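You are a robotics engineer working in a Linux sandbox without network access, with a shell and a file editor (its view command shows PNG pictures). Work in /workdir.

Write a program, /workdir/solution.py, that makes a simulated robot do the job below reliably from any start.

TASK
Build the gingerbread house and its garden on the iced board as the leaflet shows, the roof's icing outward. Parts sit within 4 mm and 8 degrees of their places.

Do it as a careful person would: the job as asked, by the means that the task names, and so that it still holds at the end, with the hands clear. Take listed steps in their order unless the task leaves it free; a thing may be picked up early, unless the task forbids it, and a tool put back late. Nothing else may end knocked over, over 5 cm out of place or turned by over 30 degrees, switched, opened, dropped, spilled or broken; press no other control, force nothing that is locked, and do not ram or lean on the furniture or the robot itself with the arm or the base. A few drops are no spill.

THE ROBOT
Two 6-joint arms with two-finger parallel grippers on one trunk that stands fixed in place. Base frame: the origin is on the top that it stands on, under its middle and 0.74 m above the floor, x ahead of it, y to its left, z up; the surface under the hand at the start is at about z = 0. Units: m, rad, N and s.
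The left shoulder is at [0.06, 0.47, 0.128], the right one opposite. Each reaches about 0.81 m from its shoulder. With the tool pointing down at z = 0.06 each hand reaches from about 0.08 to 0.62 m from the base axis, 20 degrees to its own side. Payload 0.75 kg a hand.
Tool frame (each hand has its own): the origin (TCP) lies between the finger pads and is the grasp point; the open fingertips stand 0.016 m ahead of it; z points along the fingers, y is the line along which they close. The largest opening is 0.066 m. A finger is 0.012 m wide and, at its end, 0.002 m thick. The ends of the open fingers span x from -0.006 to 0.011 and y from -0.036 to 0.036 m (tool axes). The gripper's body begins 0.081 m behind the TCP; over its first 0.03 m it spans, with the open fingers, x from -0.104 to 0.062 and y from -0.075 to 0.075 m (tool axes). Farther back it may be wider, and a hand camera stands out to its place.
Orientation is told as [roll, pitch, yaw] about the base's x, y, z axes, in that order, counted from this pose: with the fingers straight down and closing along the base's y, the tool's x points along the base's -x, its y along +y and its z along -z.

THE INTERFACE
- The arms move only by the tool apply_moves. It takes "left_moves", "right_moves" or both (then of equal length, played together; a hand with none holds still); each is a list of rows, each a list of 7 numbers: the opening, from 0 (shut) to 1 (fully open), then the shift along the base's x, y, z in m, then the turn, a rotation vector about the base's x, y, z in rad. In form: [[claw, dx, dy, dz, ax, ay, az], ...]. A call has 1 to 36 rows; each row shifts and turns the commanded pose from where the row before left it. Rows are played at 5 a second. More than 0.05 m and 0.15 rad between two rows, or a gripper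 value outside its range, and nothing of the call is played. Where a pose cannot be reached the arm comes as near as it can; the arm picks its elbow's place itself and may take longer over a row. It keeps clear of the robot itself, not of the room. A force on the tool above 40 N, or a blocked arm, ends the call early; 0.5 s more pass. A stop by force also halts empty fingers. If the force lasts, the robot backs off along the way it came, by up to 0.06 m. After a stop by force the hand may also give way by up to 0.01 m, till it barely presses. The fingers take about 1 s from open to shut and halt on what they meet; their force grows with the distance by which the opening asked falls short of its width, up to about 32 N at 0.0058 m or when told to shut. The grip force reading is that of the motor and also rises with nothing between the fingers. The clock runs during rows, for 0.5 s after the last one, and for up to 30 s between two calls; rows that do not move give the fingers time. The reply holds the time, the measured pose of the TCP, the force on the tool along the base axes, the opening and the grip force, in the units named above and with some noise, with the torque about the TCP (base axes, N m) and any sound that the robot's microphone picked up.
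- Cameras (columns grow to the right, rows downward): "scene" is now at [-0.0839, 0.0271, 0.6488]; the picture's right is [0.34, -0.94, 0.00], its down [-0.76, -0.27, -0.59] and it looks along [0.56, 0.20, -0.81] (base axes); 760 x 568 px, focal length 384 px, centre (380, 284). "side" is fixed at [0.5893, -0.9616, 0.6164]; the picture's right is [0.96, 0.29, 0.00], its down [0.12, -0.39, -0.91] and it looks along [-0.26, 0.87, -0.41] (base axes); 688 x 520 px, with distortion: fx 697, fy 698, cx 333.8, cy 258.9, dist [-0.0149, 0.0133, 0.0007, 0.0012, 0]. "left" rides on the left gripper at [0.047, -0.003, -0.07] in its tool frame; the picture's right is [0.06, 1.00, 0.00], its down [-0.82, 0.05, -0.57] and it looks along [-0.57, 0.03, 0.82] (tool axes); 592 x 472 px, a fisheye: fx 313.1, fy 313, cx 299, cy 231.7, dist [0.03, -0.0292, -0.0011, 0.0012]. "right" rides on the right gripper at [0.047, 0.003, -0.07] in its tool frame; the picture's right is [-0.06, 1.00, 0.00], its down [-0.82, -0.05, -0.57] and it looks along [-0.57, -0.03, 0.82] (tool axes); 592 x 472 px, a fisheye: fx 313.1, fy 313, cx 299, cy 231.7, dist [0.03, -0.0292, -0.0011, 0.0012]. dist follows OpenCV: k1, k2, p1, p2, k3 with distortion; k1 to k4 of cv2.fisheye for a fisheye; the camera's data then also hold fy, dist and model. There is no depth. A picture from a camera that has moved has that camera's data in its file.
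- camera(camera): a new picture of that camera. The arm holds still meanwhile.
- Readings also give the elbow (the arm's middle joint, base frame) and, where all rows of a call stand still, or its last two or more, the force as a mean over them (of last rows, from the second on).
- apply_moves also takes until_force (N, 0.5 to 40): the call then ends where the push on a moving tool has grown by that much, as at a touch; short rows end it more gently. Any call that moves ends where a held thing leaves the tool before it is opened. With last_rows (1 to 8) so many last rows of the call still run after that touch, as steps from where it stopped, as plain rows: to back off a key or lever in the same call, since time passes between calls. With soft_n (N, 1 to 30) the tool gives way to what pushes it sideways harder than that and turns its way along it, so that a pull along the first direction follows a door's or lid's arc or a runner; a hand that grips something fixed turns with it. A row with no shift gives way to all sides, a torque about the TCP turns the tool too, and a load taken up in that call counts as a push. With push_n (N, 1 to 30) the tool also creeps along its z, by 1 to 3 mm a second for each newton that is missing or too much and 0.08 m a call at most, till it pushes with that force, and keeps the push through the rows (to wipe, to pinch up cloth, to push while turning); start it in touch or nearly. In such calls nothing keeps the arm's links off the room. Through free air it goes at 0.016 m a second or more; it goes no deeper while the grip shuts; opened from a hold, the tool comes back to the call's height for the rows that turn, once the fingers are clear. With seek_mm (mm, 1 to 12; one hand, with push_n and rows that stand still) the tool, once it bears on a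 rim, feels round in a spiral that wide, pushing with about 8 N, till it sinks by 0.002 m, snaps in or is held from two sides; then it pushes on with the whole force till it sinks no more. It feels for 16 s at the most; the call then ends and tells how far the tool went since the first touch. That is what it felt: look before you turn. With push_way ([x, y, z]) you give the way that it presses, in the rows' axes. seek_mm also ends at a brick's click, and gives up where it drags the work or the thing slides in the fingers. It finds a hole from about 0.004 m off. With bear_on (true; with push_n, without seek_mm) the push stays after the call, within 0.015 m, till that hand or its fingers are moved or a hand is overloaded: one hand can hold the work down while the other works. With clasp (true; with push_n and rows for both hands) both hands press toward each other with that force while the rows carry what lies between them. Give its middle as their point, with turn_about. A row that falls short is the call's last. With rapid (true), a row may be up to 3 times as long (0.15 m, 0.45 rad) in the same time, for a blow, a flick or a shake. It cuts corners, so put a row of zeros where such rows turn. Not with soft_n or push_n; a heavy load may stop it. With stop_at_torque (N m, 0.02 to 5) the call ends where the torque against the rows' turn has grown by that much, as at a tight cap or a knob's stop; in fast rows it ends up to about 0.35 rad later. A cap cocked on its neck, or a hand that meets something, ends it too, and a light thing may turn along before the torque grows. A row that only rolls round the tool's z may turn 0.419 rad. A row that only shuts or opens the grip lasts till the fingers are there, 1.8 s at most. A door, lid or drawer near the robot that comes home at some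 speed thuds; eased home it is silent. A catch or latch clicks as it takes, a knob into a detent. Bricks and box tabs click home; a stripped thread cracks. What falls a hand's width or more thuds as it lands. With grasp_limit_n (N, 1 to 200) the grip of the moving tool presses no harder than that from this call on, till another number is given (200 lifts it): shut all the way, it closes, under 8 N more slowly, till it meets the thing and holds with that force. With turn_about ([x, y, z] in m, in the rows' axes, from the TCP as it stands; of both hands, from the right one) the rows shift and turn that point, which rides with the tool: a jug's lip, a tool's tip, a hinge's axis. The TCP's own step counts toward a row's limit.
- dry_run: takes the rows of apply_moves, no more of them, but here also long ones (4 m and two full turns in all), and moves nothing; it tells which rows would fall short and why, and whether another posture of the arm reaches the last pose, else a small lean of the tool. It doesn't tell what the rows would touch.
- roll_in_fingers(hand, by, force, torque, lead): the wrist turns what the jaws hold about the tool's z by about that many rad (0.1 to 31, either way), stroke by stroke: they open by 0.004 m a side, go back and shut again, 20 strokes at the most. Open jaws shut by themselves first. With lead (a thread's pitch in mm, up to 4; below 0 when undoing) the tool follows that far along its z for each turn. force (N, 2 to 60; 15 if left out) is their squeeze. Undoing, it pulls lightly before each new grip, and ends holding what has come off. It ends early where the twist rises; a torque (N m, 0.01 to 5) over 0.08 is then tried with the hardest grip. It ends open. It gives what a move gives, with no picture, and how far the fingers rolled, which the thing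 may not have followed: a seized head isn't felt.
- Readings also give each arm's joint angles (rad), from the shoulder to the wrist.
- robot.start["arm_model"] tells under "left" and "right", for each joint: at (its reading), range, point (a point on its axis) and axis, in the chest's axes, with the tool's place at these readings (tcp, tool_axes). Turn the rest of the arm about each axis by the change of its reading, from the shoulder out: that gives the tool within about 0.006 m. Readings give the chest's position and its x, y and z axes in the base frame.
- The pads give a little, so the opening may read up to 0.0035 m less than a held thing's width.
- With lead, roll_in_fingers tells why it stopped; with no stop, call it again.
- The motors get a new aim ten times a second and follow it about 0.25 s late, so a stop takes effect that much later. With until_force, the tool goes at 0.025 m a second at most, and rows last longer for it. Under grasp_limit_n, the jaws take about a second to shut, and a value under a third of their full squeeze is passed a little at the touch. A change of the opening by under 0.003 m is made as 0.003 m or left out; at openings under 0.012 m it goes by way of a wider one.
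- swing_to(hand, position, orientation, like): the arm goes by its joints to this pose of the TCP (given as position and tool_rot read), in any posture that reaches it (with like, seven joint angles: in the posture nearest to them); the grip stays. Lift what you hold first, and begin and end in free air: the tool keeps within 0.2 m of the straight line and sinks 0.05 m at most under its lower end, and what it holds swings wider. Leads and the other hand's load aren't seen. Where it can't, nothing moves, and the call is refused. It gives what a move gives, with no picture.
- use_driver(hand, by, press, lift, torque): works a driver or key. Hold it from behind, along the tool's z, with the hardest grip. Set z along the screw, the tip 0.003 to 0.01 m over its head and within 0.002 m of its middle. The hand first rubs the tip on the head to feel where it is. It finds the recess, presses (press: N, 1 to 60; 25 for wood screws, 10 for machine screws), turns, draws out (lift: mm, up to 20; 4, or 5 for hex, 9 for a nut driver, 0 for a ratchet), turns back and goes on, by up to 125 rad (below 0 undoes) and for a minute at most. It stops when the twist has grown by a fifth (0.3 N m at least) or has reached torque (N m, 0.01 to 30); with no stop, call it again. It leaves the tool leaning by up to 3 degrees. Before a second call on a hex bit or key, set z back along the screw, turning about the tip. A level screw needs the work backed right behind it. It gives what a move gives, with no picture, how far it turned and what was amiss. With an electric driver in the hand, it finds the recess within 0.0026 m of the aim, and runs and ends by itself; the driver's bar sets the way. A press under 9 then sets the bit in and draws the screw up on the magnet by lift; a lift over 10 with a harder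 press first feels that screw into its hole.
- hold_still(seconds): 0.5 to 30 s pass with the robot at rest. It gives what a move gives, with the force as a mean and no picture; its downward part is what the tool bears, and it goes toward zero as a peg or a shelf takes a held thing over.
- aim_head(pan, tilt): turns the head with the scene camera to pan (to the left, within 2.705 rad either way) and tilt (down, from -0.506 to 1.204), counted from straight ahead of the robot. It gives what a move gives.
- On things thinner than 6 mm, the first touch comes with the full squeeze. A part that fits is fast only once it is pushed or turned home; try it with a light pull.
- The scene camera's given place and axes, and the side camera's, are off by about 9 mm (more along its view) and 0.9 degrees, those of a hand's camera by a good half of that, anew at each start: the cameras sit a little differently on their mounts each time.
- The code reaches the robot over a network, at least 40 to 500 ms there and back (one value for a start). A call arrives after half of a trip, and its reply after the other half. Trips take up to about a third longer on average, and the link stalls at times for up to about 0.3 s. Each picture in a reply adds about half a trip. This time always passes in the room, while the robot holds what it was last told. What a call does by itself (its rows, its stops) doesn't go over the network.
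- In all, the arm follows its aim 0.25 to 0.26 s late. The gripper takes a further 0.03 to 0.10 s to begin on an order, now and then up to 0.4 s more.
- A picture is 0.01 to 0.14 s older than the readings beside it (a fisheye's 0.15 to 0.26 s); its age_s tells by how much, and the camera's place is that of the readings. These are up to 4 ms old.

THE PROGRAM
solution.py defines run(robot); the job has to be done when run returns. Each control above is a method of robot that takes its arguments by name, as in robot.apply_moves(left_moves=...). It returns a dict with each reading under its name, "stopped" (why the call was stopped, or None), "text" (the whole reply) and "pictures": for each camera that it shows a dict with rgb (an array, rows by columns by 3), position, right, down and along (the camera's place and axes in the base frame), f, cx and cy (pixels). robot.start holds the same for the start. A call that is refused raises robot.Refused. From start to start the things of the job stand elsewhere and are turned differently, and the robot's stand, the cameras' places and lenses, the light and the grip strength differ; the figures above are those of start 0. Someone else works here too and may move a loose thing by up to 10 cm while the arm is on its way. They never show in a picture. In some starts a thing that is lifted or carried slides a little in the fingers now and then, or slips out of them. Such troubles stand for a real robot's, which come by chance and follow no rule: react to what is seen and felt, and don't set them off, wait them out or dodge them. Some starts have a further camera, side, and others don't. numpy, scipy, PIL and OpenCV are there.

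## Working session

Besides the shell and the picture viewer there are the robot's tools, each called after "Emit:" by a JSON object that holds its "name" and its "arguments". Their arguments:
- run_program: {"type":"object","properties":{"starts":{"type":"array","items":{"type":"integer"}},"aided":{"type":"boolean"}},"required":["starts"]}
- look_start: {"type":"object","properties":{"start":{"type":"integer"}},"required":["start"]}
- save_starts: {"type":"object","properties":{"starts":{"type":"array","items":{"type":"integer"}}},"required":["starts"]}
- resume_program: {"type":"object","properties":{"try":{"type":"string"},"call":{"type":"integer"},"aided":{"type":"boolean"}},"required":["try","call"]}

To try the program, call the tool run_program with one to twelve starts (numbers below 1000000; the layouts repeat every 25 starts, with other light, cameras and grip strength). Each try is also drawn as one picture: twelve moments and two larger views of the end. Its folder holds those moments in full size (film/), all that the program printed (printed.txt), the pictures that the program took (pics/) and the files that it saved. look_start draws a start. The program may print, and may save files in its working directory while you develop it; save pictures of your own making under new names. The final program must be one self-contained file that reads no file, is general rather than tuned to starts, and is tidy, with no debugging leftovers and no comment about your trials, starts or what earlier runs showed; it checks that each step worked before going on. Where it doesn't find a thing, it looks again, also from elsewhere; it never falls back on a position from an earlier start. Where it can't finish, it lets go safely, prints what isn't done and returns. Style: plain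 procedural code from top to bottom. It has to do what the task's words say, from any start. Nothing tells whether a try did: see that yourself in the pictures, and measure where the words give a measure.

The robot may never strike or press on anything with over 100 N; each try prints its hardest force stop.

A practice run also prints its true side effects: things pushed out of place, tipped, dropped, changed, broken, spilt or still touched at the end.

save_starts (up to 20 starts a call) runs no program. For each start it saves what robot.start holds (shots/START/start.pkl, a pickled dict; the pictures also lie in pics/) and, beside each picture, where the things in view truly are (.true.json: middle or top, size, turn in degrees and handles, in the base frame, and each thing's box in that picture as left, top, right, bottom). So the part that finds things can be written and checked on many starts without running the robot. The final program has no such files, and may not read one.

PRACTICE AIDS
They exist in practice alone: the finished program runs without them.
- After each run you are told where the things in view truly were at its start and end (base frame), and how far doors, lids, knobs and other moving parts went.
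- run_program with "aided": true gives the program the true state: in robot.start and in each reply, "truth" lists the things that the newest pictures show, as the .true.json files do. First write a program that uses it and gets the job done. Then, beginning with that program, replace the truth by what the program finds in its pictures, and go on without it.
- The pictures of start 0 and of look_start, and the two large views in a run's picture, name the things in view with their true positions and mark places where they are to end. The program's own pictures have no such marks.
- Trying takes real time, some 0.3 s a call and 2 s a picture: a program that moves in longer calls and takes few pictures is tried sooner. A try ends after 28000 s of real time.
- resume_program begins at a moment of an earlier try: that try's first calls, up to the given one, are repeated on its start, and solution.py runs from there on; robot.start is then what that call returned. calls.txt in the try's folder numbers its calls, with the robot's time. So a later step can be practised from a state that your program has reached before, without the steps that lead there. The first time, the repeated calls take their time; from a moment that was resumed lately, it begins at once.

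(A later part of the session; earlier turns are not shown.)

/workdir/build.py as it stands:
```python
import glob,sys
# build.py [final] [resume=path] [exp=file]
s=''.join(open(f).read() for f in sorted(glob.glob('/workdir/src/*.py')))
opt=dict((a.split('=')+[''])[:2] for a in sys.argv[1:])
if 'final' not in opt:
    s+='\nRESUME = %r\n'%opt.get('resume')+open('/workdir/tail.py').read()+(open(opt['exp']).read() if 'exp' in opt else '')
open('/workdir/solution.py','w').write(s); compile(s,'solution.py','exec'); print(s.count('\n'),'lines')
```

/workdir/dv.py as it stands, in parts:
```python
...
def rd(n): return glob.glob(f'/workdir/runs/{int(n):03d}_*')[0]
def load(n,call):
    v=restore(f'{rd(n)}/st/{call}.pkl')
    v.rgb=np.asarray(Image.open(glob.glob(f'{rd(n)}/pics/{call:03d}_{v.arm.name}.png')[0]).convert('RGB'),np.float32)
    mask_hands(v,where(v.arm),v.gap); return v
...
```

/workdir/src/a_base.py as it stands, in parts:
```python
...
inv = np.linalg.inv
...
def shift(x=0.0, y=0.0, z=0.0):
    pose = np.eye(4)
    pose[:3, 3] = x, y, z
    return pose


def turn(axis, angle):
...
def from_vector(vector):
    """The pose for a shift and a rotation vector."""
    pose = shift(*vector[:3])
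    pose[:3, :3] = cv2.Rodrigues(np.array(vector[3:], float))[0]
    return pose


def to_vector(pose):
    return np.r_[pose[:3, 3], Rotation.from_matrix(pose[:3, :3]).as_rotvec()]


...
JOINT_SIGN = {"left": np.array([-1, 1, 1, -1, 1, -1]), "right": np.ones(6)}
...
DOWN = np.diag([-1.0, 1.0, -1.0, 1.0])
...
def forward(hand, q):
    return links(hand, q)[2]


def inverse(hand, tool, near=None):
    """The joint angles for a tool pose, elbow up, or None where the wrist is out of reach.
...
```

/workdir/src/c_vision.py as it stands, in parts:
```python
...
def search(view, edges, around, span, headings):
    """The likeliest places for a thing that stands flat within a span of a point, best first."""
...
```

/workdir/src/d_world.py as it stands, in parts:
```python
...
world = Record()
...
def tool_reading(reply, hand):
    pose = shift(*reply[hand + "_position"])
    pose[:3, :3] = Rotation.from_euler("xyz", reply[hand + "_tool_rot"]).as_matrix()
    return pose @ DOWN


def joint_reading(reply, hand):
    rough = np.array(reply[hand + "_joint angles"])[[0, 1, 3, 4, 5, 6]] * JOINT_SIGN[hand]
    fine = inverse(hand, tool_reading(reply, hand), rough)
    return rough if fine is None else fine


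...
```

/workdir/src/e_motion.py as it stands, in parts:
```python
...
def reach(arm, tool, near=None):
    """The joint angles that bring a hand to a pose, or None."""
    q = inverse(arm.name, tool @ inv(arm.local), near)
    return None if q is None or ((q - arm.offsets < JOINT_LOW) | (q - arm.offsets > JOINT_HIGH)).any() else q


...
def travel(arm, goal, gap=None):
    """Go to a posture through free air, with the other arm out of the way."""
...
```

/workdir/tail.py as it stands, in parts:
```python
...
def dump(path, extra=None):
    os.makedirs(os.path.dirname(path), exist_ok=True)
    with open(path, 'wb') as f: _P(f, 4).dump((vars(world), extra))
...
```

```bash
cd /workdir && python - <<'EOF'
from dv import *
o=pickle.load(open(rd(11)+'/out.pkl','rb'))
np.set_printoptions(precision=1,linewidth=250,formatter={'float':lambda x:'%5.1f'%x})
for j in range(6):
    r=[x for x in o if x[0]==j]; print('joint',j); print('cmd',np.array([x[1] for x in r]))
    A=np.array([x[2] for x in r]).T
    for k in range(6):
        if k==j or np.ptp(A[k])>1.5: print(' q%d'%k,A[k])
EOF
```

```text
joint 0
cmd [  1.0   2.0   3.0   4.0   5.0   6.0   7.0   8.0   9.0  10.0  11.0  10.0   9.0   8.0   7.0   6.0   5.0   4.0   3.0   2.0   1.0   0.0  -1.0  -2.0]
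 q0 [  0.0   0.1   0.2   1.0   1.0   2.6   2.7   5.2   5.4   6.1   6.1   6.3   6.3   6.2   6.4   5.2   4.9   3.2   2.3   2.3   1.7   1.1   1.0   0.4]
 q1 [  1.3   1.0   1.3   2.2   2.3   4.4   4.7   5.7   6.0   5.8   5.8   6.0   6.0   6.1   6.4   6.2   6.3   6.1   6.8   6.8   7.5   7.7   6.4   6.5]
 q2 [  0.9   1.9   2.3   2.8   3.1   2.9   2.9   0.6   0.6   1.3   1.6   1.6   1.9   2.7   2.7   3.2   3.4   4.1   2.7   2.7   1.8   2.2   4.8   4.6]
 q3 [  0.1   0.3   0.3   1.3   1.3   1.8   1.9   1.5   1.6   0.3   0.3   0.3   0.3  -0.2  -0.1   2.2   2.1   2.7   2.4   2.4   1.8   1.7   1.9   1.7]
 q4 [ -1.2  -2.0  -2.5  -2.1  -2.4  -2.3  -2.6  -1.4  -1.6  -2.0  -2.3  -2.5  -2.9  -3.8  -4.0  -4.6  -4.9  -5.3  -4.7  -4.7  -3.4  -4.0  -5.3  -5.2]
 q5 [  0.0   1.1   1.2   5.0   5.0   6.7   6.8   5.3   5.4   4.0   4.0   4.2   4.2   2.0   2.2  -0.4  -0.8   1.6   0.7   0.7   1.9   1.3   2.2   1.6]
joint 1
cmd [  3.0   6.0   9.0  12.0  15.0  18.0  21.0  24.0  27.0  30.0  33.0  30.0  27.0  24.0  21.0  18.0  15.0  12.0   9.0   6.0   3.0   0.0  -3.0  -6.0]
 q0 [ -0.6  -1.7  -2.4  -3.1  -3.0  -3.0  -2.8  -2.9  -3.2  -3.2  -2.4  -2.6  -2.6  -2.2  -1.5  -1.5  -2.7  -2.5  -2.6  -2.7  -2.7  -1.0  -1.6  -1.5]
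 q1 [  0.6   2.5   4.7   9.6  10.1  11.4  15.4  15.8  17.0  26.0  27.6  27.9  27.5  27.3  27.7  27.7  28.1  26.4  27.2  26.1  26.1  17.6  15.1  13.2]
 q2 [  1.2   1.5   0.3   1.1   0.4   0.6   0.3   1.3   0.2   2.0   1.6   1.2   1.5   1.1   0.3  -0.0  -1.8  -0.1  -1.8  -1.0  -2.4  -2.3  -1.3  -2.5]
 q3 [  1.0   0.8   0.8   2.5   2.5   2.6   1.9   1.9   2.0   1.9   2.2   2.2   2.3   0.2  -1.6  -1.6   1.6   1.5   1.6  -0.3  -0.2  -0.7  -1.0   0.5]
 q4 [ -2.9  -0.1   1.0   0.2   0.4  -0.1   0.3  -1.2   0.7   1.9   2.7   2.8   4.9   3.7   4.3   4.6   1.6  -0.2   2.5   1.1   4.4   0.8   0.3   2.4]
 q5 [  0.6   2.3   1.7   3.1   3.2   3.2   3.2   3.0   2.8   2.6   3.3   3.2   3.1   3.2   3.6   3.6   2.1   2.3   2.2   2.7   2.7   4.5   3.9   2.3]
joint 2
cmd [  3.0   6.0   9.0  12.0  15.0  18.0  21.0  24.0  27.0  30.0  33.0  30.0  27.0  24.0  21.0  18.0  15.0  12.0   9.0   6.0   3.0   0.0  -3.0  -6.0]
 q1 [ -0.3  -4.0  -4.6  -5.3  -5.4  -7.0  -7.5  -7.7  -6.8  -8.4  -7.9  -9.4 -10.1  -9.4 -10.0 -11.1 -10.0 -10.1  -9.7 -11.9 -11.5 -12.0 -10.7 -12.1]
 q2 [ -0.2   7.2   8.2  12.3  12.5  14.4  15.1  24.7  28.3  30.6  29.8  31.6  32.4  30.1  30.4  20.1  17.1  16.7  15.5  16.2  14.5   8.2   1.2   2.3]
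 q3 [ -0.2  -0.4   1.5   1.8  -1.6  -1.3  -1.3  -0.8  -0.8  -0.8  -0.5  -0.3  -0.2  -2.2  -2.4  -1.1  -1.0   2.0   1.9   0.1  -0.3  -0.9  -0.8  -1.3]
 q4 [  0.5  -3.3  -3.7  -4.2  -4.0  -1.2  -1.5  -2.9  -6.3  -7.1  -4.9  -2.1  -0.1   0.5  -1.1   1.1   3.0  -1.8  -1.0  -3.3  -2.0  -2.2   2.6  -1.1]
 q5 [ -1.0  -1.5  -1.8  -1.4   0.5   0.7   0.7   0.2  -0.0   0.2   0.5   0.4   0.5   0.4   0.3   0.4   0.7  -1.2  -1.6   0.3  -1.5  -1.8  -1.3  -1.9]
joint 3
cmd [  1.5   3.0   4.5   6.0   7.5   9.0  10.5  12.0  13.5  15.0  16.5  15.0  13.5  12.0  10.5   9.0   7.5   6.0   4.5   3.0   1.5   0.0  -1.5  -3.0]
 q0 [  2.6   2.2   2.2   2.3   2.4   2.0   1.3   1.3   1.2   1.4   1.5   1.3   1.5   1.6   1.6   1.8   1.2   0.5   0.4   0.6   0.8   0.8   0.8   0.6]
 q1 [ -0.7  -0.7  -0.2   0.3  -0.7   0.4  -1.0  -1.0  -0.7  -0.5  -0.8  -1.0  -1.3  -1.5  -1.5  -2.8  -2.6  -3.0  -1.9  -2.1  -2.3  -2.4  -2.4  -2.6]
 q2 [ -0.2  -2.1  -3.2  -4.5  -4.4  -6.4  -5.0  -5.4  -6.1  -6.7  -6.0  -5.7  -4.9  -4.5  -4.5  -3.6  -4.2  -4.6  -5.7  -5.4  -6.4  -6.7  -6.7  -6.7]
 q3 [ -1.6   0.3   0.3   0.3   0.2   7.9   9.6   9.6   9.6   9.6   9.7   9.6   9.7   9.7   9.7   9.6   9.5   9.3   7.0   6.1   2.5   2.5   2.5   2.4]
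 q4 [ -0.9  -0.2   0.4   1.3   0.1   2.4   0.3   0.6   1.1   1.5   1.0   0.9   0.5   0.3   0.3  -1.3  -0.9  -0.1  -2.9  -3.0  -1.5  -1.2  -1.2  -0.9]
 q5 [  2.3   2.2   2.3   2.3   2.4   1.5   1.2   1.2   1.1   1.3   1.4   1.2   1.3   1.5   1.5   1.7   1.1   0.4  -0.2  -0.1   1.3   1.3   1.3   1.2]
joint 4
cmd [  1.5   3.0   4.5   6.0   7.5   9.0  10.5  12.0  13.5  15.0  16.5  15.0  13.5  12.0  10.5   9.0   7.5   6.0   4.5   3.0   1.5   0.0  -1.5  -3.0]
 q0 [  0.0  -0.2  -0.2  -0.2   0.1   0.2   0.2   1.1   1.0   1.2   1.3   1.3   1.1   1.3   1.3   1.3   1.3   1.5   0.9   0.9   0.8   1.0   0.9   0.5]
 q2 [  0.0   0.0   0.0   0.8   1.3   1.7   0.7   0.2  -0.5  -1.5  -1.0  -1.0  -1.0  -0.6  -0.9  -2.0  -2.3  -2.9  -2.2  -2.2  -2.6  -2.0  -2.5  -1.9]
 q3 [  0.0  -0.0  -0.0  -0.0  -4.2  -4.3  -4.3  -6.1  -6.1  -6.1  -6.1  -6.1  -6.1  -6.1  -6.1  -6.1  -6.1  -6.0  -4.4  -4.4  -4.5  -4.5  -4.5  -6.9]
 q4 [  0.0   0.2   0.2  -0.0  11.1   9.7  10.2  10.7  11.2  12.0  11.8  11.8  12.0  11.9  12.2  12.8  13.1  13.6   9.6   9.6   9.7   8.7   8.8   4.7]
joint 5
cmd [  1.5   3.0   4.5   6.0   7.5   9.0  10.5  12.0  13.5  15.0  16.5  15.0  13.5  12.0  10.5   9.0   7.5   6.0   4.5   3.0   1.5   0.0  -1.5  -3.0]
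 q1 [ -0.9  -0.6   0.8   0.6   0.3  -0.2  -0.2  -0.2  -1.2  -0.9  -0.7   0.0   0.0  -0.2  -0.2   0.2  -0.0  -0.3  -0.3  -0.0   0.2   0.2   0.2   0.3]
 q2 [  1.1   0.6  -0.6  -0.4   0.4   1.4   1.7   2.2   3.5   2.8   2.4   1.1   1.1   1.8   1.8   1.3   1.7   2.1   2.1   1.7   1.1   1.1   0.7   0.3]
 q3 [ -0.1  -0.2   2.7   2.6   2.7   2.6   2.6   0.1   0.4   0.4   0.5  -0.4  -0.4  -0.4  -0.4  -0.3   0.6   0.6  -0.4  -0.4  -0.4  -0.4  -0.4   0.5]
 q4 [ -2.1  -2.0  -5.4  -6.3  -6.8  -7.4  -7.7  -7.8  -9.1  -8.6  -8.5  -6.9  -6.9  -7.3  -7.3  -6.3  -6.5  -6.6  -6.6  -6.5  -6.1  -6.1  -5.7  -5.5]
 q5 [  0.1  -0.0   5.3   5.4   5.5   5.5   5.5  12.0  14.0  13.9  14.1  14.3  14.3  14.1  14.1  14.2  13.8  13.9   9.3   9.2   9.3   9.3   9.3   4.4]
```

```bash
cd /workdir && cat > exp2.py <<'EOF'
def survey(): pass
def experiment():
    arm=world.arms[0]; world.floor=0
    T=shift(.3,.15,.2)@turn('z',-1.)@turn('y',.2)@DOWN
    travel(world.arms[1],world.arms[1].home); travel(arm,reach(arm,T))
    out=[]; z=T[:3,2]; P=forward('left',arm.aim)
    for name,st,n in (('roll',np.r_[0,0,0,z*.001],24),('side',np.r_[.0002*.8,.0002*.6,0,0,0,0],24),('down',np.r_[0,0,-.0005,0,0,0],20),('hold',np.zeros(6),4)):
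        for d in [1]*n+[-1]*(n if name!='down' else 0):
            r=world.robot.apply_moves(left_moves=[[1,*map(float,d*st)]]+[[1,0,0,0,0,0,0]]*6)
            R=from_vector(np.r_[0,0,0,d*st[3:]]); P[:3,:3]=R[:3,:3]@P[:3,:3]; P[:3,3]+=d*st[:3]
            out.append((name,P.copy(),tool_reading(r,'left'),joint_reading(r,'left'),r['left_joint angles'],r['left_ft_force'],r['left_wrist_torque'],r['text']))
    pickle.dump(out,open('out.pkl','wb'))
EOF
python build.py exp=exp2.py
```

```text
1306 lines
```

Emit:
{"name": "run_program", "arguments": {"starts": [15]}}

```text
start 15: the program ran to its end; ended at 294 s after 126 calls; force stops 0; side effects: none; picture: runs/012_start15/film.png
truly, at the start (base frame, m): iced house board middle [0.338, 0.135, 0.008], turned -89.0 degrees; gingerbread side wall middle [0.221, 0.408, 0.048], turned -95.0 degrees; gingerbread roof panel middle [0.3, 0.402, 0.05], turned -95.0 degrees; gingerbread door gable middle [0.38, 0.395, 0.07], turned -95.0 degrees; lower tree half middle [0.322, -0.082, 0.042], turned -93.0 degrees; pointed tree half middle [0.367, -0.085, 0.051], turned -93.0 degrees; gingerbread side wall middle [0.26, 0.405, 0.048], turned -95.0 degrees; gingerbread roof panel middle [0.34, 0.399, 0.05], turned -95.0 degrees; gingerbread window gable middle [0.42, 0.392, 0.07], turned -95.0 degrees; lower tree half middle [0.318, -0.166, 0.042], turned -93.0 degrees; pointed tree half middle [0.363, -0.168, 0.051], turned -93.0 degrees; gingerbread man middle [0.278, -0.078, 0.047], turned -93.0 degrees; gingerbread fence middle [0.274, -0.158, 0.034], turned -93.0 degrees; lollipop middle [0.169, -0.025, 0.009], turned 9.0 degrees; lollipop middle [0.393, -0.251, 0.009], turned -72.0 degrees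; striped candy stick middle [0.226, -0.12, 0.03], turned -93.0 degrees
truly, at the end (base frame, m): iced house board middle [0.338, 0.135, 0.008], turned -89.0 degrees; gingerbread side wall middle [0.221, 0.408, 0.048], turned -95.0 degrees; gingerbread roof panel middle [0.3, 0.402, 0.05], turned -95.0 degrees; gingerbread door gable middle [0.38, 0.395, 0.07], turned -95.0 degrees; lower tree half middle [0.322, -0.082, 0.042], turned -93.0 degrees; pointed tree half middle [0.367, -0.085, 0.051], turned -93.0 degrees; gingerbread side wall middle [0.26, 0.405, 0.048], turned -95.0 degrees; gingerbread roof panel middle [0.34, 0.399, 0.05], turned -95.0 degrees; gingerbread window gable middle [0.42, 0.392, 0.07], turned -95.0 degrees; lower tree half middle [0.318, -0.166, 0.042], turned -93.0 degrees; pointed tree half middle [0.363, -0.168, 0.051], turned -93.0 degrees; gingerbread man middle [0.278, -0.078, 0.047], turned -93.0 degrees; gingerbread fence middle [0.274, -0.158, 0.034], turned -93.0 degrees; lollipop middle [0.169, -0.025, 0.009], turned 9.0 degrees; lollipop middle [0.393, -0.251, 0.009], turned -72.0 degrees; striped candy stick middle [0.226, -0.12, 0.03], turned -93.0 degrees
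calls 126 real 131 cpu 1 sim 293.9
```

```bash
cd /workdir && python - <<'EOF'
from dv import *
o=pickle.load(open(rd(12)+'/out.pkl','rb'))
print(o[5][-1][:900])
q0=o[0][3]; C=np.array([inverse('left',x[1],q0) for x in o]); Q=np.array([x[3] for x in o])
def J(q):
    F=forward('left',q); return np.array([np.r_[(forward('left',q+1e-6*e)-F)[:3,3],to_vector(forward('left',q+1e-6*e)@inv(F))[3:]] for e in np.eye(6)]).T/1e-6
tau=np.array([J(x[3]).T@np.r_[x[5],x[6]] for x in o])
im=np.full((1000,1600,3),255,np.uint8)
def plot(y,row,col,c,k):
    pts=np.int32(np.c_[col*800+np.arange(len(y))*6+20,row*166+83-y*k]); cv2.polylines(im,[pts],False,c,1,cv2.LINE_AA)
    for p in pts: cv2.circle(im,tuple(p),1,c,-1)
for j in range(6):
    m=(Q[:,j].max()+Q[:,j].min())/2; k=min(10,130/np.ptp(np.r_[Q[:,j],C[:,j]-np.mean(C[:,j]-Q[:,j])])/1000)
    plot((C[:,j]-np.mean(C[:,j]-Q[:,j])-m)*1000,j,0,(0,0,255),k); plot((Q[:,j]-m)*1000,j,0,(0,0,0),k)
    cv2.putText(im,f'q{j} {k:.1f}px/mrad',(5,j*166+15),0,.5,(255,0,0))
    t=tau[:,j]-tau[:,j].mean(); plot(t,j,1,(0,120,0),70/abs(t).max()); cv2.putText(im,f'tau +-{abs(t).max():.2f}',(805,j*166+15),0,.5,(255,0,0))
cv2.imwrite('v/a.png',im)
EOF
```

```text
time: 22.5
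left_position: [0.2987, 0.1512, 0.1928]
left_tool_rot: [-0.012, 0.22, -1.004]
left_ft_force: [-2.6, 3.3, -0.3]
left_mean force: [-2.18, 2.92, 0.03]
left_wrist_torque: [-0.07, -0.02, 0.04]
left_finger_gap: 0.066
left_grip_force: 0.0
left_joint angles: [0.93, 0.288, 0.0, 1.319, -0.003, 1.756, -0.073]
left_elbow: [0.145, 0.356, 0.3992]
right_position: [0.3, -0.3016, 0.2767]
right_tool_rot: [0.01, -0.002, 0.002]
right_ft_force: [2.7, 2.4, 2.5]
right_mean force: [3.09, 2.13, 1.56]
right_wrist_torque: [-0.12, 0.04, 0.01]
right_finger_gap: 0.066
right_grip_force: 0.1
right_joint angles: [0.606, -0.211, 0.0, 1.641, 0.009, 1.707, 0.606]
right_elbow: [0.056, -0.4729, 0.434]
left joints allow a turn about the tool's z of: [2.967, -3.142]
chest position: [0.0001, 0.0003, 0.1281]
chest axes: [[1.0, 0.0, 0.0], [0.0, 1.0, 0.0], [0.0, 0.0, 1.0]]
```

View /workdir/v/a.png

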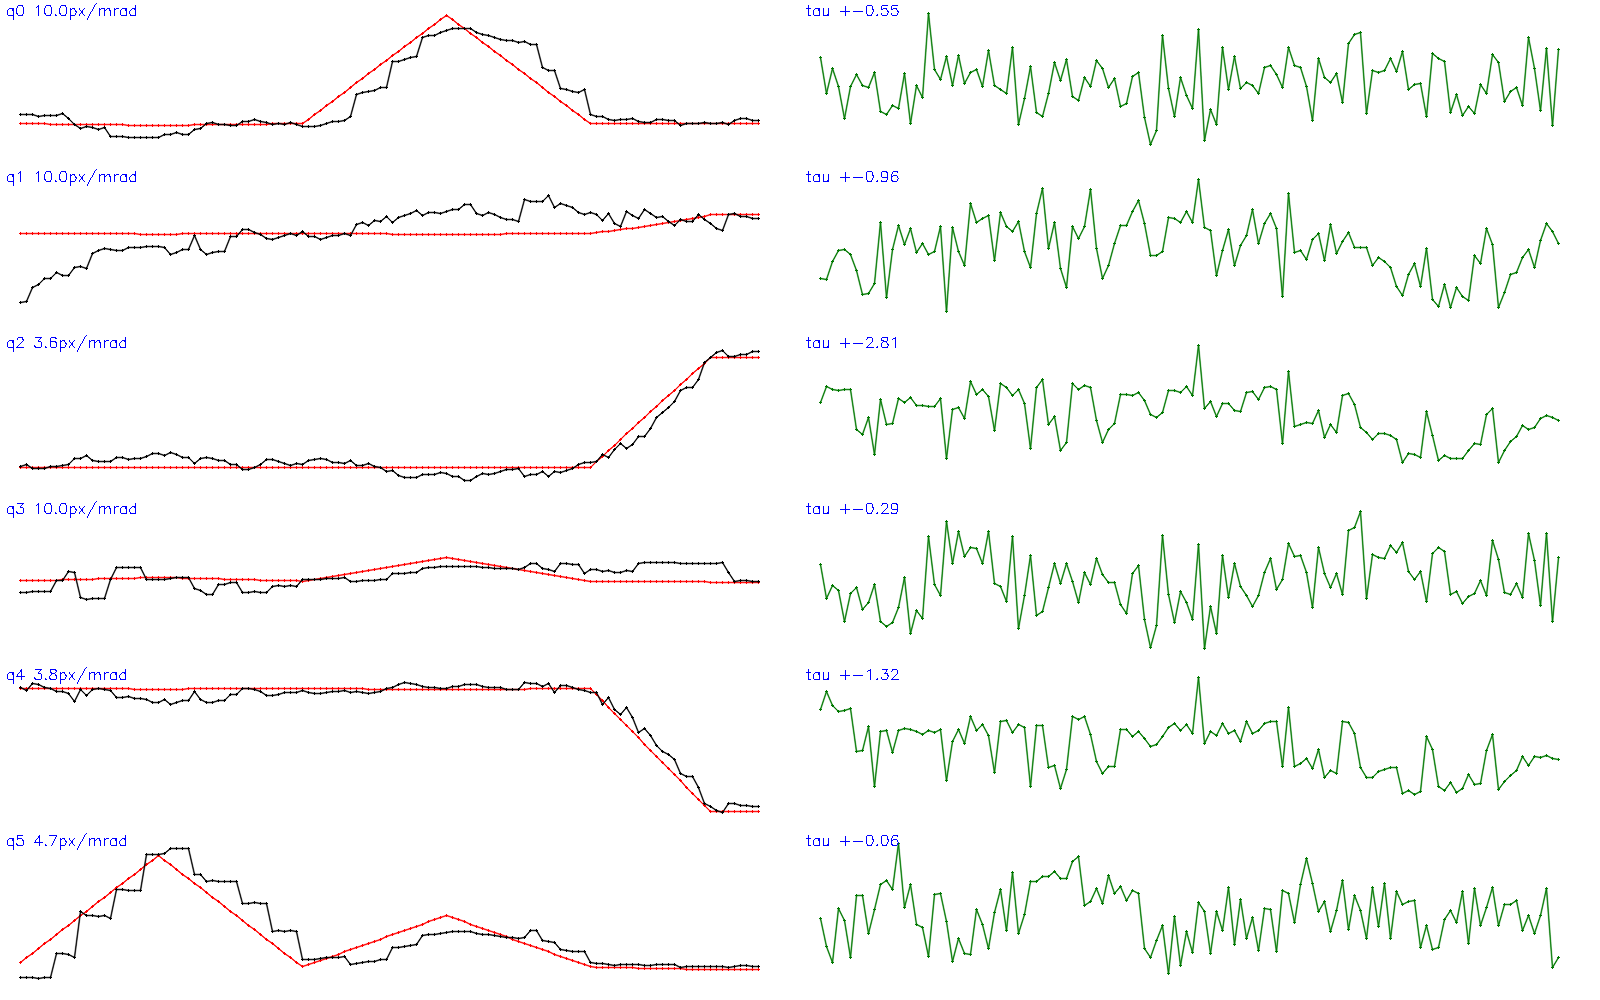

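```bash
cd /workdir && python - <<'EOF'
from dv import *
o=pickle.load(open(rd(12)+'/out.pkl','rb'))
A=np.array([np.array(x[4])[[0,1,3,4,5,6]]*JOINT_SIGN['left'] for x in o]); Q=np.array([x[3] for x in o])
for j in range(6): print('raw',j,' '.join('%2d'%v for v in np.round((A[:50,j]-A[0,j])*1000)))
for j in range(6): print('ik ',j,' '.join('%2d'%v for v in np.round((Q[:50,j]-A[0,j])*1000)))
for j in range(3): print('pos',j,' '.join('%2d'%round((x[2][j,3]-o[0][2][j,3])*1e4) for x in o[:50]))
print(np.std(Q-A,0)*1000,np.mean(Q-A,0)*1000)
import re
print([re.search(r'chest position: (.*)',x[-1]).group(1) for x in o[:12]])
EOF
cat > exp2.py <<'EOF'
def survey(): pass
def experiment():
    arm=world.arms[0]; world.floor=0
    T=shift(.3,.15,.2)@turn('z',-1.)@turn('y',.2)@DOWN
    travel(world.arms[1],world.arms[1].home); travel(arm,reach(arm,T))
    out=[]; z=T[:3,2]; P=forward('left',arm.aim)
    W=lambda a:[1,0,0,0,*map(float,z*a)]
    for name,st,n in (('roll',np.r_[0,0,0,z*.001],14),('side',np.r_[.0002*.8,.0002*.6,0,0,0,0],24),('down',np.r_[0,0,-.0005,0,0,0],20),('hold',np.zeros(6),6)):
        for d in [1]*n+[-1]*(n if name!='down' else 0):
            r=world.robot.apply_moves(left_moves=[[1,*map(float,d*st)],W(.006),W(-.012),W(.006),W(0)])
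            R=from_vector(np.r_[0,0,0,d*st[3:]]); P[:3,:3]=R[:3,:3]@P[:3,:3]; P[:3,3]+=d*st[:3]
            out.append((name,P.copy(),tool_reading(r,'left'),joint_reading(r,'left'),r['left_joint angles'],r['left_ft_force'],r['left_wrist_torque'],r['text']))
    pickle.dump(out,open('out.pkl','wb'))
EOF
cat > plotj.py <<'EOF'
from dv import *
o=pickle.load(open(rd(sys.argv[1])+'/out.pkl','rb'))
q0=o[0][3]; C=np.array([inverse('left',x[1],q0) for x in o]); Q=np.array([x[3] for x in o])
im=np.full((800,1500,3),255,np.uint8)
def plot(y,row,col,c,k):
    pts=np.int32(np.c_[col*750+np.arange(len(y))*6+20,row*133+66-y*k]); cv2.polylines(im,[pts],False,c,1,cv2.LINE_AA)
    for p in pts: cv2.circle(im,tuple(p),1,c,-1)
PC=np.array([to_vector(inv(o[0][1])@x[1]) for x in o]); PR=np.array([to_vector(inv(o[0][2])@x[2]) for x in o])
for col,(A,B,kk) in enumerate(((C,Q,[10]*6),(PC,PR,[30]*3+[10]*3))):
  for j in range(6):
    m=(B[:,j].max()+B[:,j].min())/2; a=A[:,j]-np.mean(A[:,j]-B[:,j]); k=min(kk[j],120/np.ptp(np.r_[B[:,j],a])/1000)
    plot((a-m)*1000,j,col,(0,0,255),k); plot((B[:,j]-m)*1000,j,col,(0,0,0),k); cv2.putText(im,f'{j} {k:.1f}px/m',(5+750*col,j*133+15),0,.5,(255,0,0))
cv2.imwrite('v/a.png',im)
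EOF
python build.py exp=exp2.py
```

```text
raw 0  0  0  0  0  0  0  0  0  0 -2 -2 -2 -2 -2 -2 -2 -2 -2 -2 -2 -2 -2 -2 -2 -2 -2 -2 -2 -2 -2 -2 -2 -2  0  0  0  0  0  0  0  0  0  0  0  0  0  0  0 -2 -2
raw 1  0  0  0  0  2  2  2  2  2  2  2  4  4  4  4  4  4  4  4  4  4  4  4  4  4  4  5  5  5  5  5  5  5  5  5  5  5  5  5  5  5  5  5  5  5  5  5  5  5  5
raw 2  0  0 -2 -2 -2 -2 -2  0  0  2  2  2  2  2  2  2  2  2  2  2  2  2  4  4  4  4  2  2  2  2  2  2  0  0  0  0  0  0  0  0  0  2  2  0  0  0  0  0  2  2
raw 3  0  0  0  0  0  0  2  2  2  4  0  0  0  2  2  2  4  4  4  4  4  2  2  2  2  2  2  2  2  2  2  2  2  2  2  2  2  2  2  2  2  2  2  2  2  2  2  2  2  2
raw 4  0  0  2  2  2  2  0  0  0 -3  0  0 -2 -2 -2 -2 -2 -2 -2 -2 -2 -2 -2 -3 -3 -3 -3 -3 -2 -2 -2 -2 -2 -2 -2 -2 -2 -2 -2 -2 -2 -2 -2 -2  0  0  0  0  0  0
raw 5  0  0  0  0  0  0  6  6  6  6 14 14 14 14 14 14 20 20 20 20 20 28 28 28 28 28 28 28 28 21 21 21 21 21 21 21 21 16 16 16 16 16 11 11 11 11 11  4  4  4
ik  0  0  0  0  0  0  0  0  0  0 -1 -1 -1 -1 -2 -1 -2 -2 -2 -2 -2 -2 -2 -2 -2 -2 -2 -2 -2 -2 -2 -1 -1 -1 -1 -1 -1 -1 -1 -1 -1 -1 -1 -1 -1 -1 -1 -1 -1 -1 -1
ik  1 -2 -2 -1 -1  0  0  1  0  0  1  1  1  2  3  3  3  3  3  3  3  3  3  3  3  3  2  3  3  3  4  3  2  3  3  3  4  4  5  5  5  4  4  4  4  4  4  4  5  4  4
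ik  2  1  1  0  0  0  0  0  1  1  3  3  4  2  2  2  2  3  3  3  3  3  3  4  4  4  4  4  3  3  1  3  3  3  2  2  1  1  0  0  0  1  2  3  2  1  1  1  1  2  3
ik  3  1  1  1  1  1  1  2  2  3  3  1  0  1  1  1  2  4  4  4  4  4  2  2  2  2  3  3  3  3  2  1  1  1  2  2  2  2  1  1  1  1  1  2  2  2  2  2  2  2  2
ik  4  1  0  2  2  1  1  0  0 -1 -3  0 -1  0  1  0  0 -2 -2 -2 -2 -2 -2 -3 -3 -2 -4 -3 -3 -3  0 -2 -3 -3 -3 -3 -1 -1  1  1  0  0 -1 -1 -1 -1  0 -1  0 -1 -1
ik  5  0  0  0  0  0  0  5  5  5  4 14 13 13 13 13 13 19 19 19 19 19 26 26 26 26 27 28 27 27 22 22 20 21 20 20 20 20 16 16 16 16 16 10 10 10 10 10  4  4  4
pos 0  0  0  0  0  1  1  4  4  4  3 -6 -5 -5 -5 -4 -4 -1 -1 -1 -1 -1 -3 -3 -3 -2 -2 -1 -1 -1 -1 -1  0  1  2  2  2  2  2  2  2  1  0  0  1  1  2  1  1  0  0
pos 1  0  0  0 -1 -2 -2 -2 -1 -1 -4 -3 -4 -4 -5 -5 -5 -5 -5 -6 -6 -6 -7 -7 -7 -6 -6 -6 -7 -7 -7 -7 -7 -7 -7 -7 -7 -7 -7 -7 -6 -6 -5 -5 -5 -6 -6 -6 -5 -4 -4
pos 2  0 -2 -4 -5 -8 -9 -12 -12 -13 -21 -20 -22 -24 -24 -25 -25 -28 -28 -28 -29 -29 -31 -33 -33 -31 -31 -30 -29 -29 -29 -28 -27 -27 -26 -26 -28 -28 -27 -27 -27 -29 -31 -31 -30 -29 -29 -29 -30 -31 -32
[0.65 0.83 0.99 0.89 1.05 0.74] [-0.22 -1.49  1.1   0.16 -0.02 -1.06]
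['[0.0001, 0.0003, 0.1281]', '[0.0001, 0.0003, 0.1281]', '[0.0001, 0.0003, 0.1281]', '[0.0001, 0.0003, 0.1281]', '[0.0001, 0.0003, 0.1281]', '[0.0001, 0.0003, 0.1281]', '[0.0001, 0.0003, 0.1281]', '[0.0001, 0.0003, 0.1281]', '[0.0001, 0.0003, 0.1281]', '[0.0001, 0.0003, 0.1281]', '[0.0001, 0.0003, 0.1281]', '[0.0001, 0.0003, 0.1281]']
1307 lines
```

Emit:
{"name": "run_program", "arguments": {"starts": [15]}}

```text
start 15: the program ran to its end; ended at 214 s after 110 calls; force stops 0; side effects: none; picture: runs/013_start15/film.png
truly, at the start (base frame, m): iced house board middle [0.338, 0.135, 0.008], turned -89.0 degrees; gingerbread side wall middle [0.221, 0.408, 0.048], turned -95.0 degrees; gingerbread roof panel middle [0.3, 0.402, 0.05], turned -95.0 degrees; gingerbread door gable middle [0.38, 0.395, 0.07], turned -95.0 degrees; lower tree half middle [0.322, -0.082, 0.042], turned -93.0 degrees; pointed tree half middle [0.367, -0.085, 0.051], turned -93.0 degrees; gingerbread side wall middle [0.26, 0.405, 0.048], turned -95.0 degrees; gingerbread roof panel middle [0.34, 0.399, 0.05], turned -95.0 degrees; gingerbread window gable middle [0.42, 0.392, 0.07], turned -95.0 degrees; lower tree half middle [0.318, -0.166, 0.042], turned -93.0 degrees; pointed tree half middle [0.363, -0.168, 0.051], turned -93.0 degrees; gingerbread man middle [0.278, -0.078, 0.047], turned -93.0 degrees; gingerbread fence middle [0.274, -0.158, 0.034], turned -93.0 degrees; lollipop middle [0.169, -0.025, 0.009], turned 9.0 degrees; lollipop middle [0.393, -0.251, 0.009], turned -72.0 degrees; striped candy stick middle [0.226, -0.12, 0.03], turned -93.0 degrees
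truly, at the end (base frame, m): iced house board middle [0.338, 0.135, 0.008], turned -89.0 degrees; gingerbread side wall middle [0.221, 0.408, 0.048], turned -95.0 degrees; gingerbread roof panel middle [0.3, 0.402, 0.05], turned -95.0 degrees; gingerbread door gable middle [0.38, 0.395, 0.07], turned -95.0 degrees; lower tree half middle [0.322, -0.082, 0.042], turned -93.0 degrees; pointed tree half middle [0.367, -0.085, 0.051], turned -93.0 degrees; gingerbread side wall middle [0.26, 0.405, 0.048], turned -95.0 degrees; gingerbread roof panel middle [0.34, 0.399, 0.05], turned -95.0 degrees; gingerbread window gable middle [0.42, 0.392, 0.07], turned -95.0 degrees; lower tree half middle [0.318, -0.166, 0.042], turned -93.0 degrees; pointed tree half middle [0.363, -0.168, 0.051], turned -93.0 degrees; gingerbread man middle [0.278, -0.078, 0.047], turned -93.0 degrees; gingerbread fence middle [0.274, -0.158, 0.034], turned -93.0 degrees; lollipop middle [0.169, -0.025, 0.009], turned 9.0 degrees; lollipop middle [0.393, -0.251, 0.009], turned -72.0 degrees; striped candy stick middle [0.226, -0.12, 0.03], turned -93.0 degrees
calls 110 real 127 cpu 1 sim 214.0
```

```bash
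cd /workdir && python plotj.py 13
```

```text
(no output)
```

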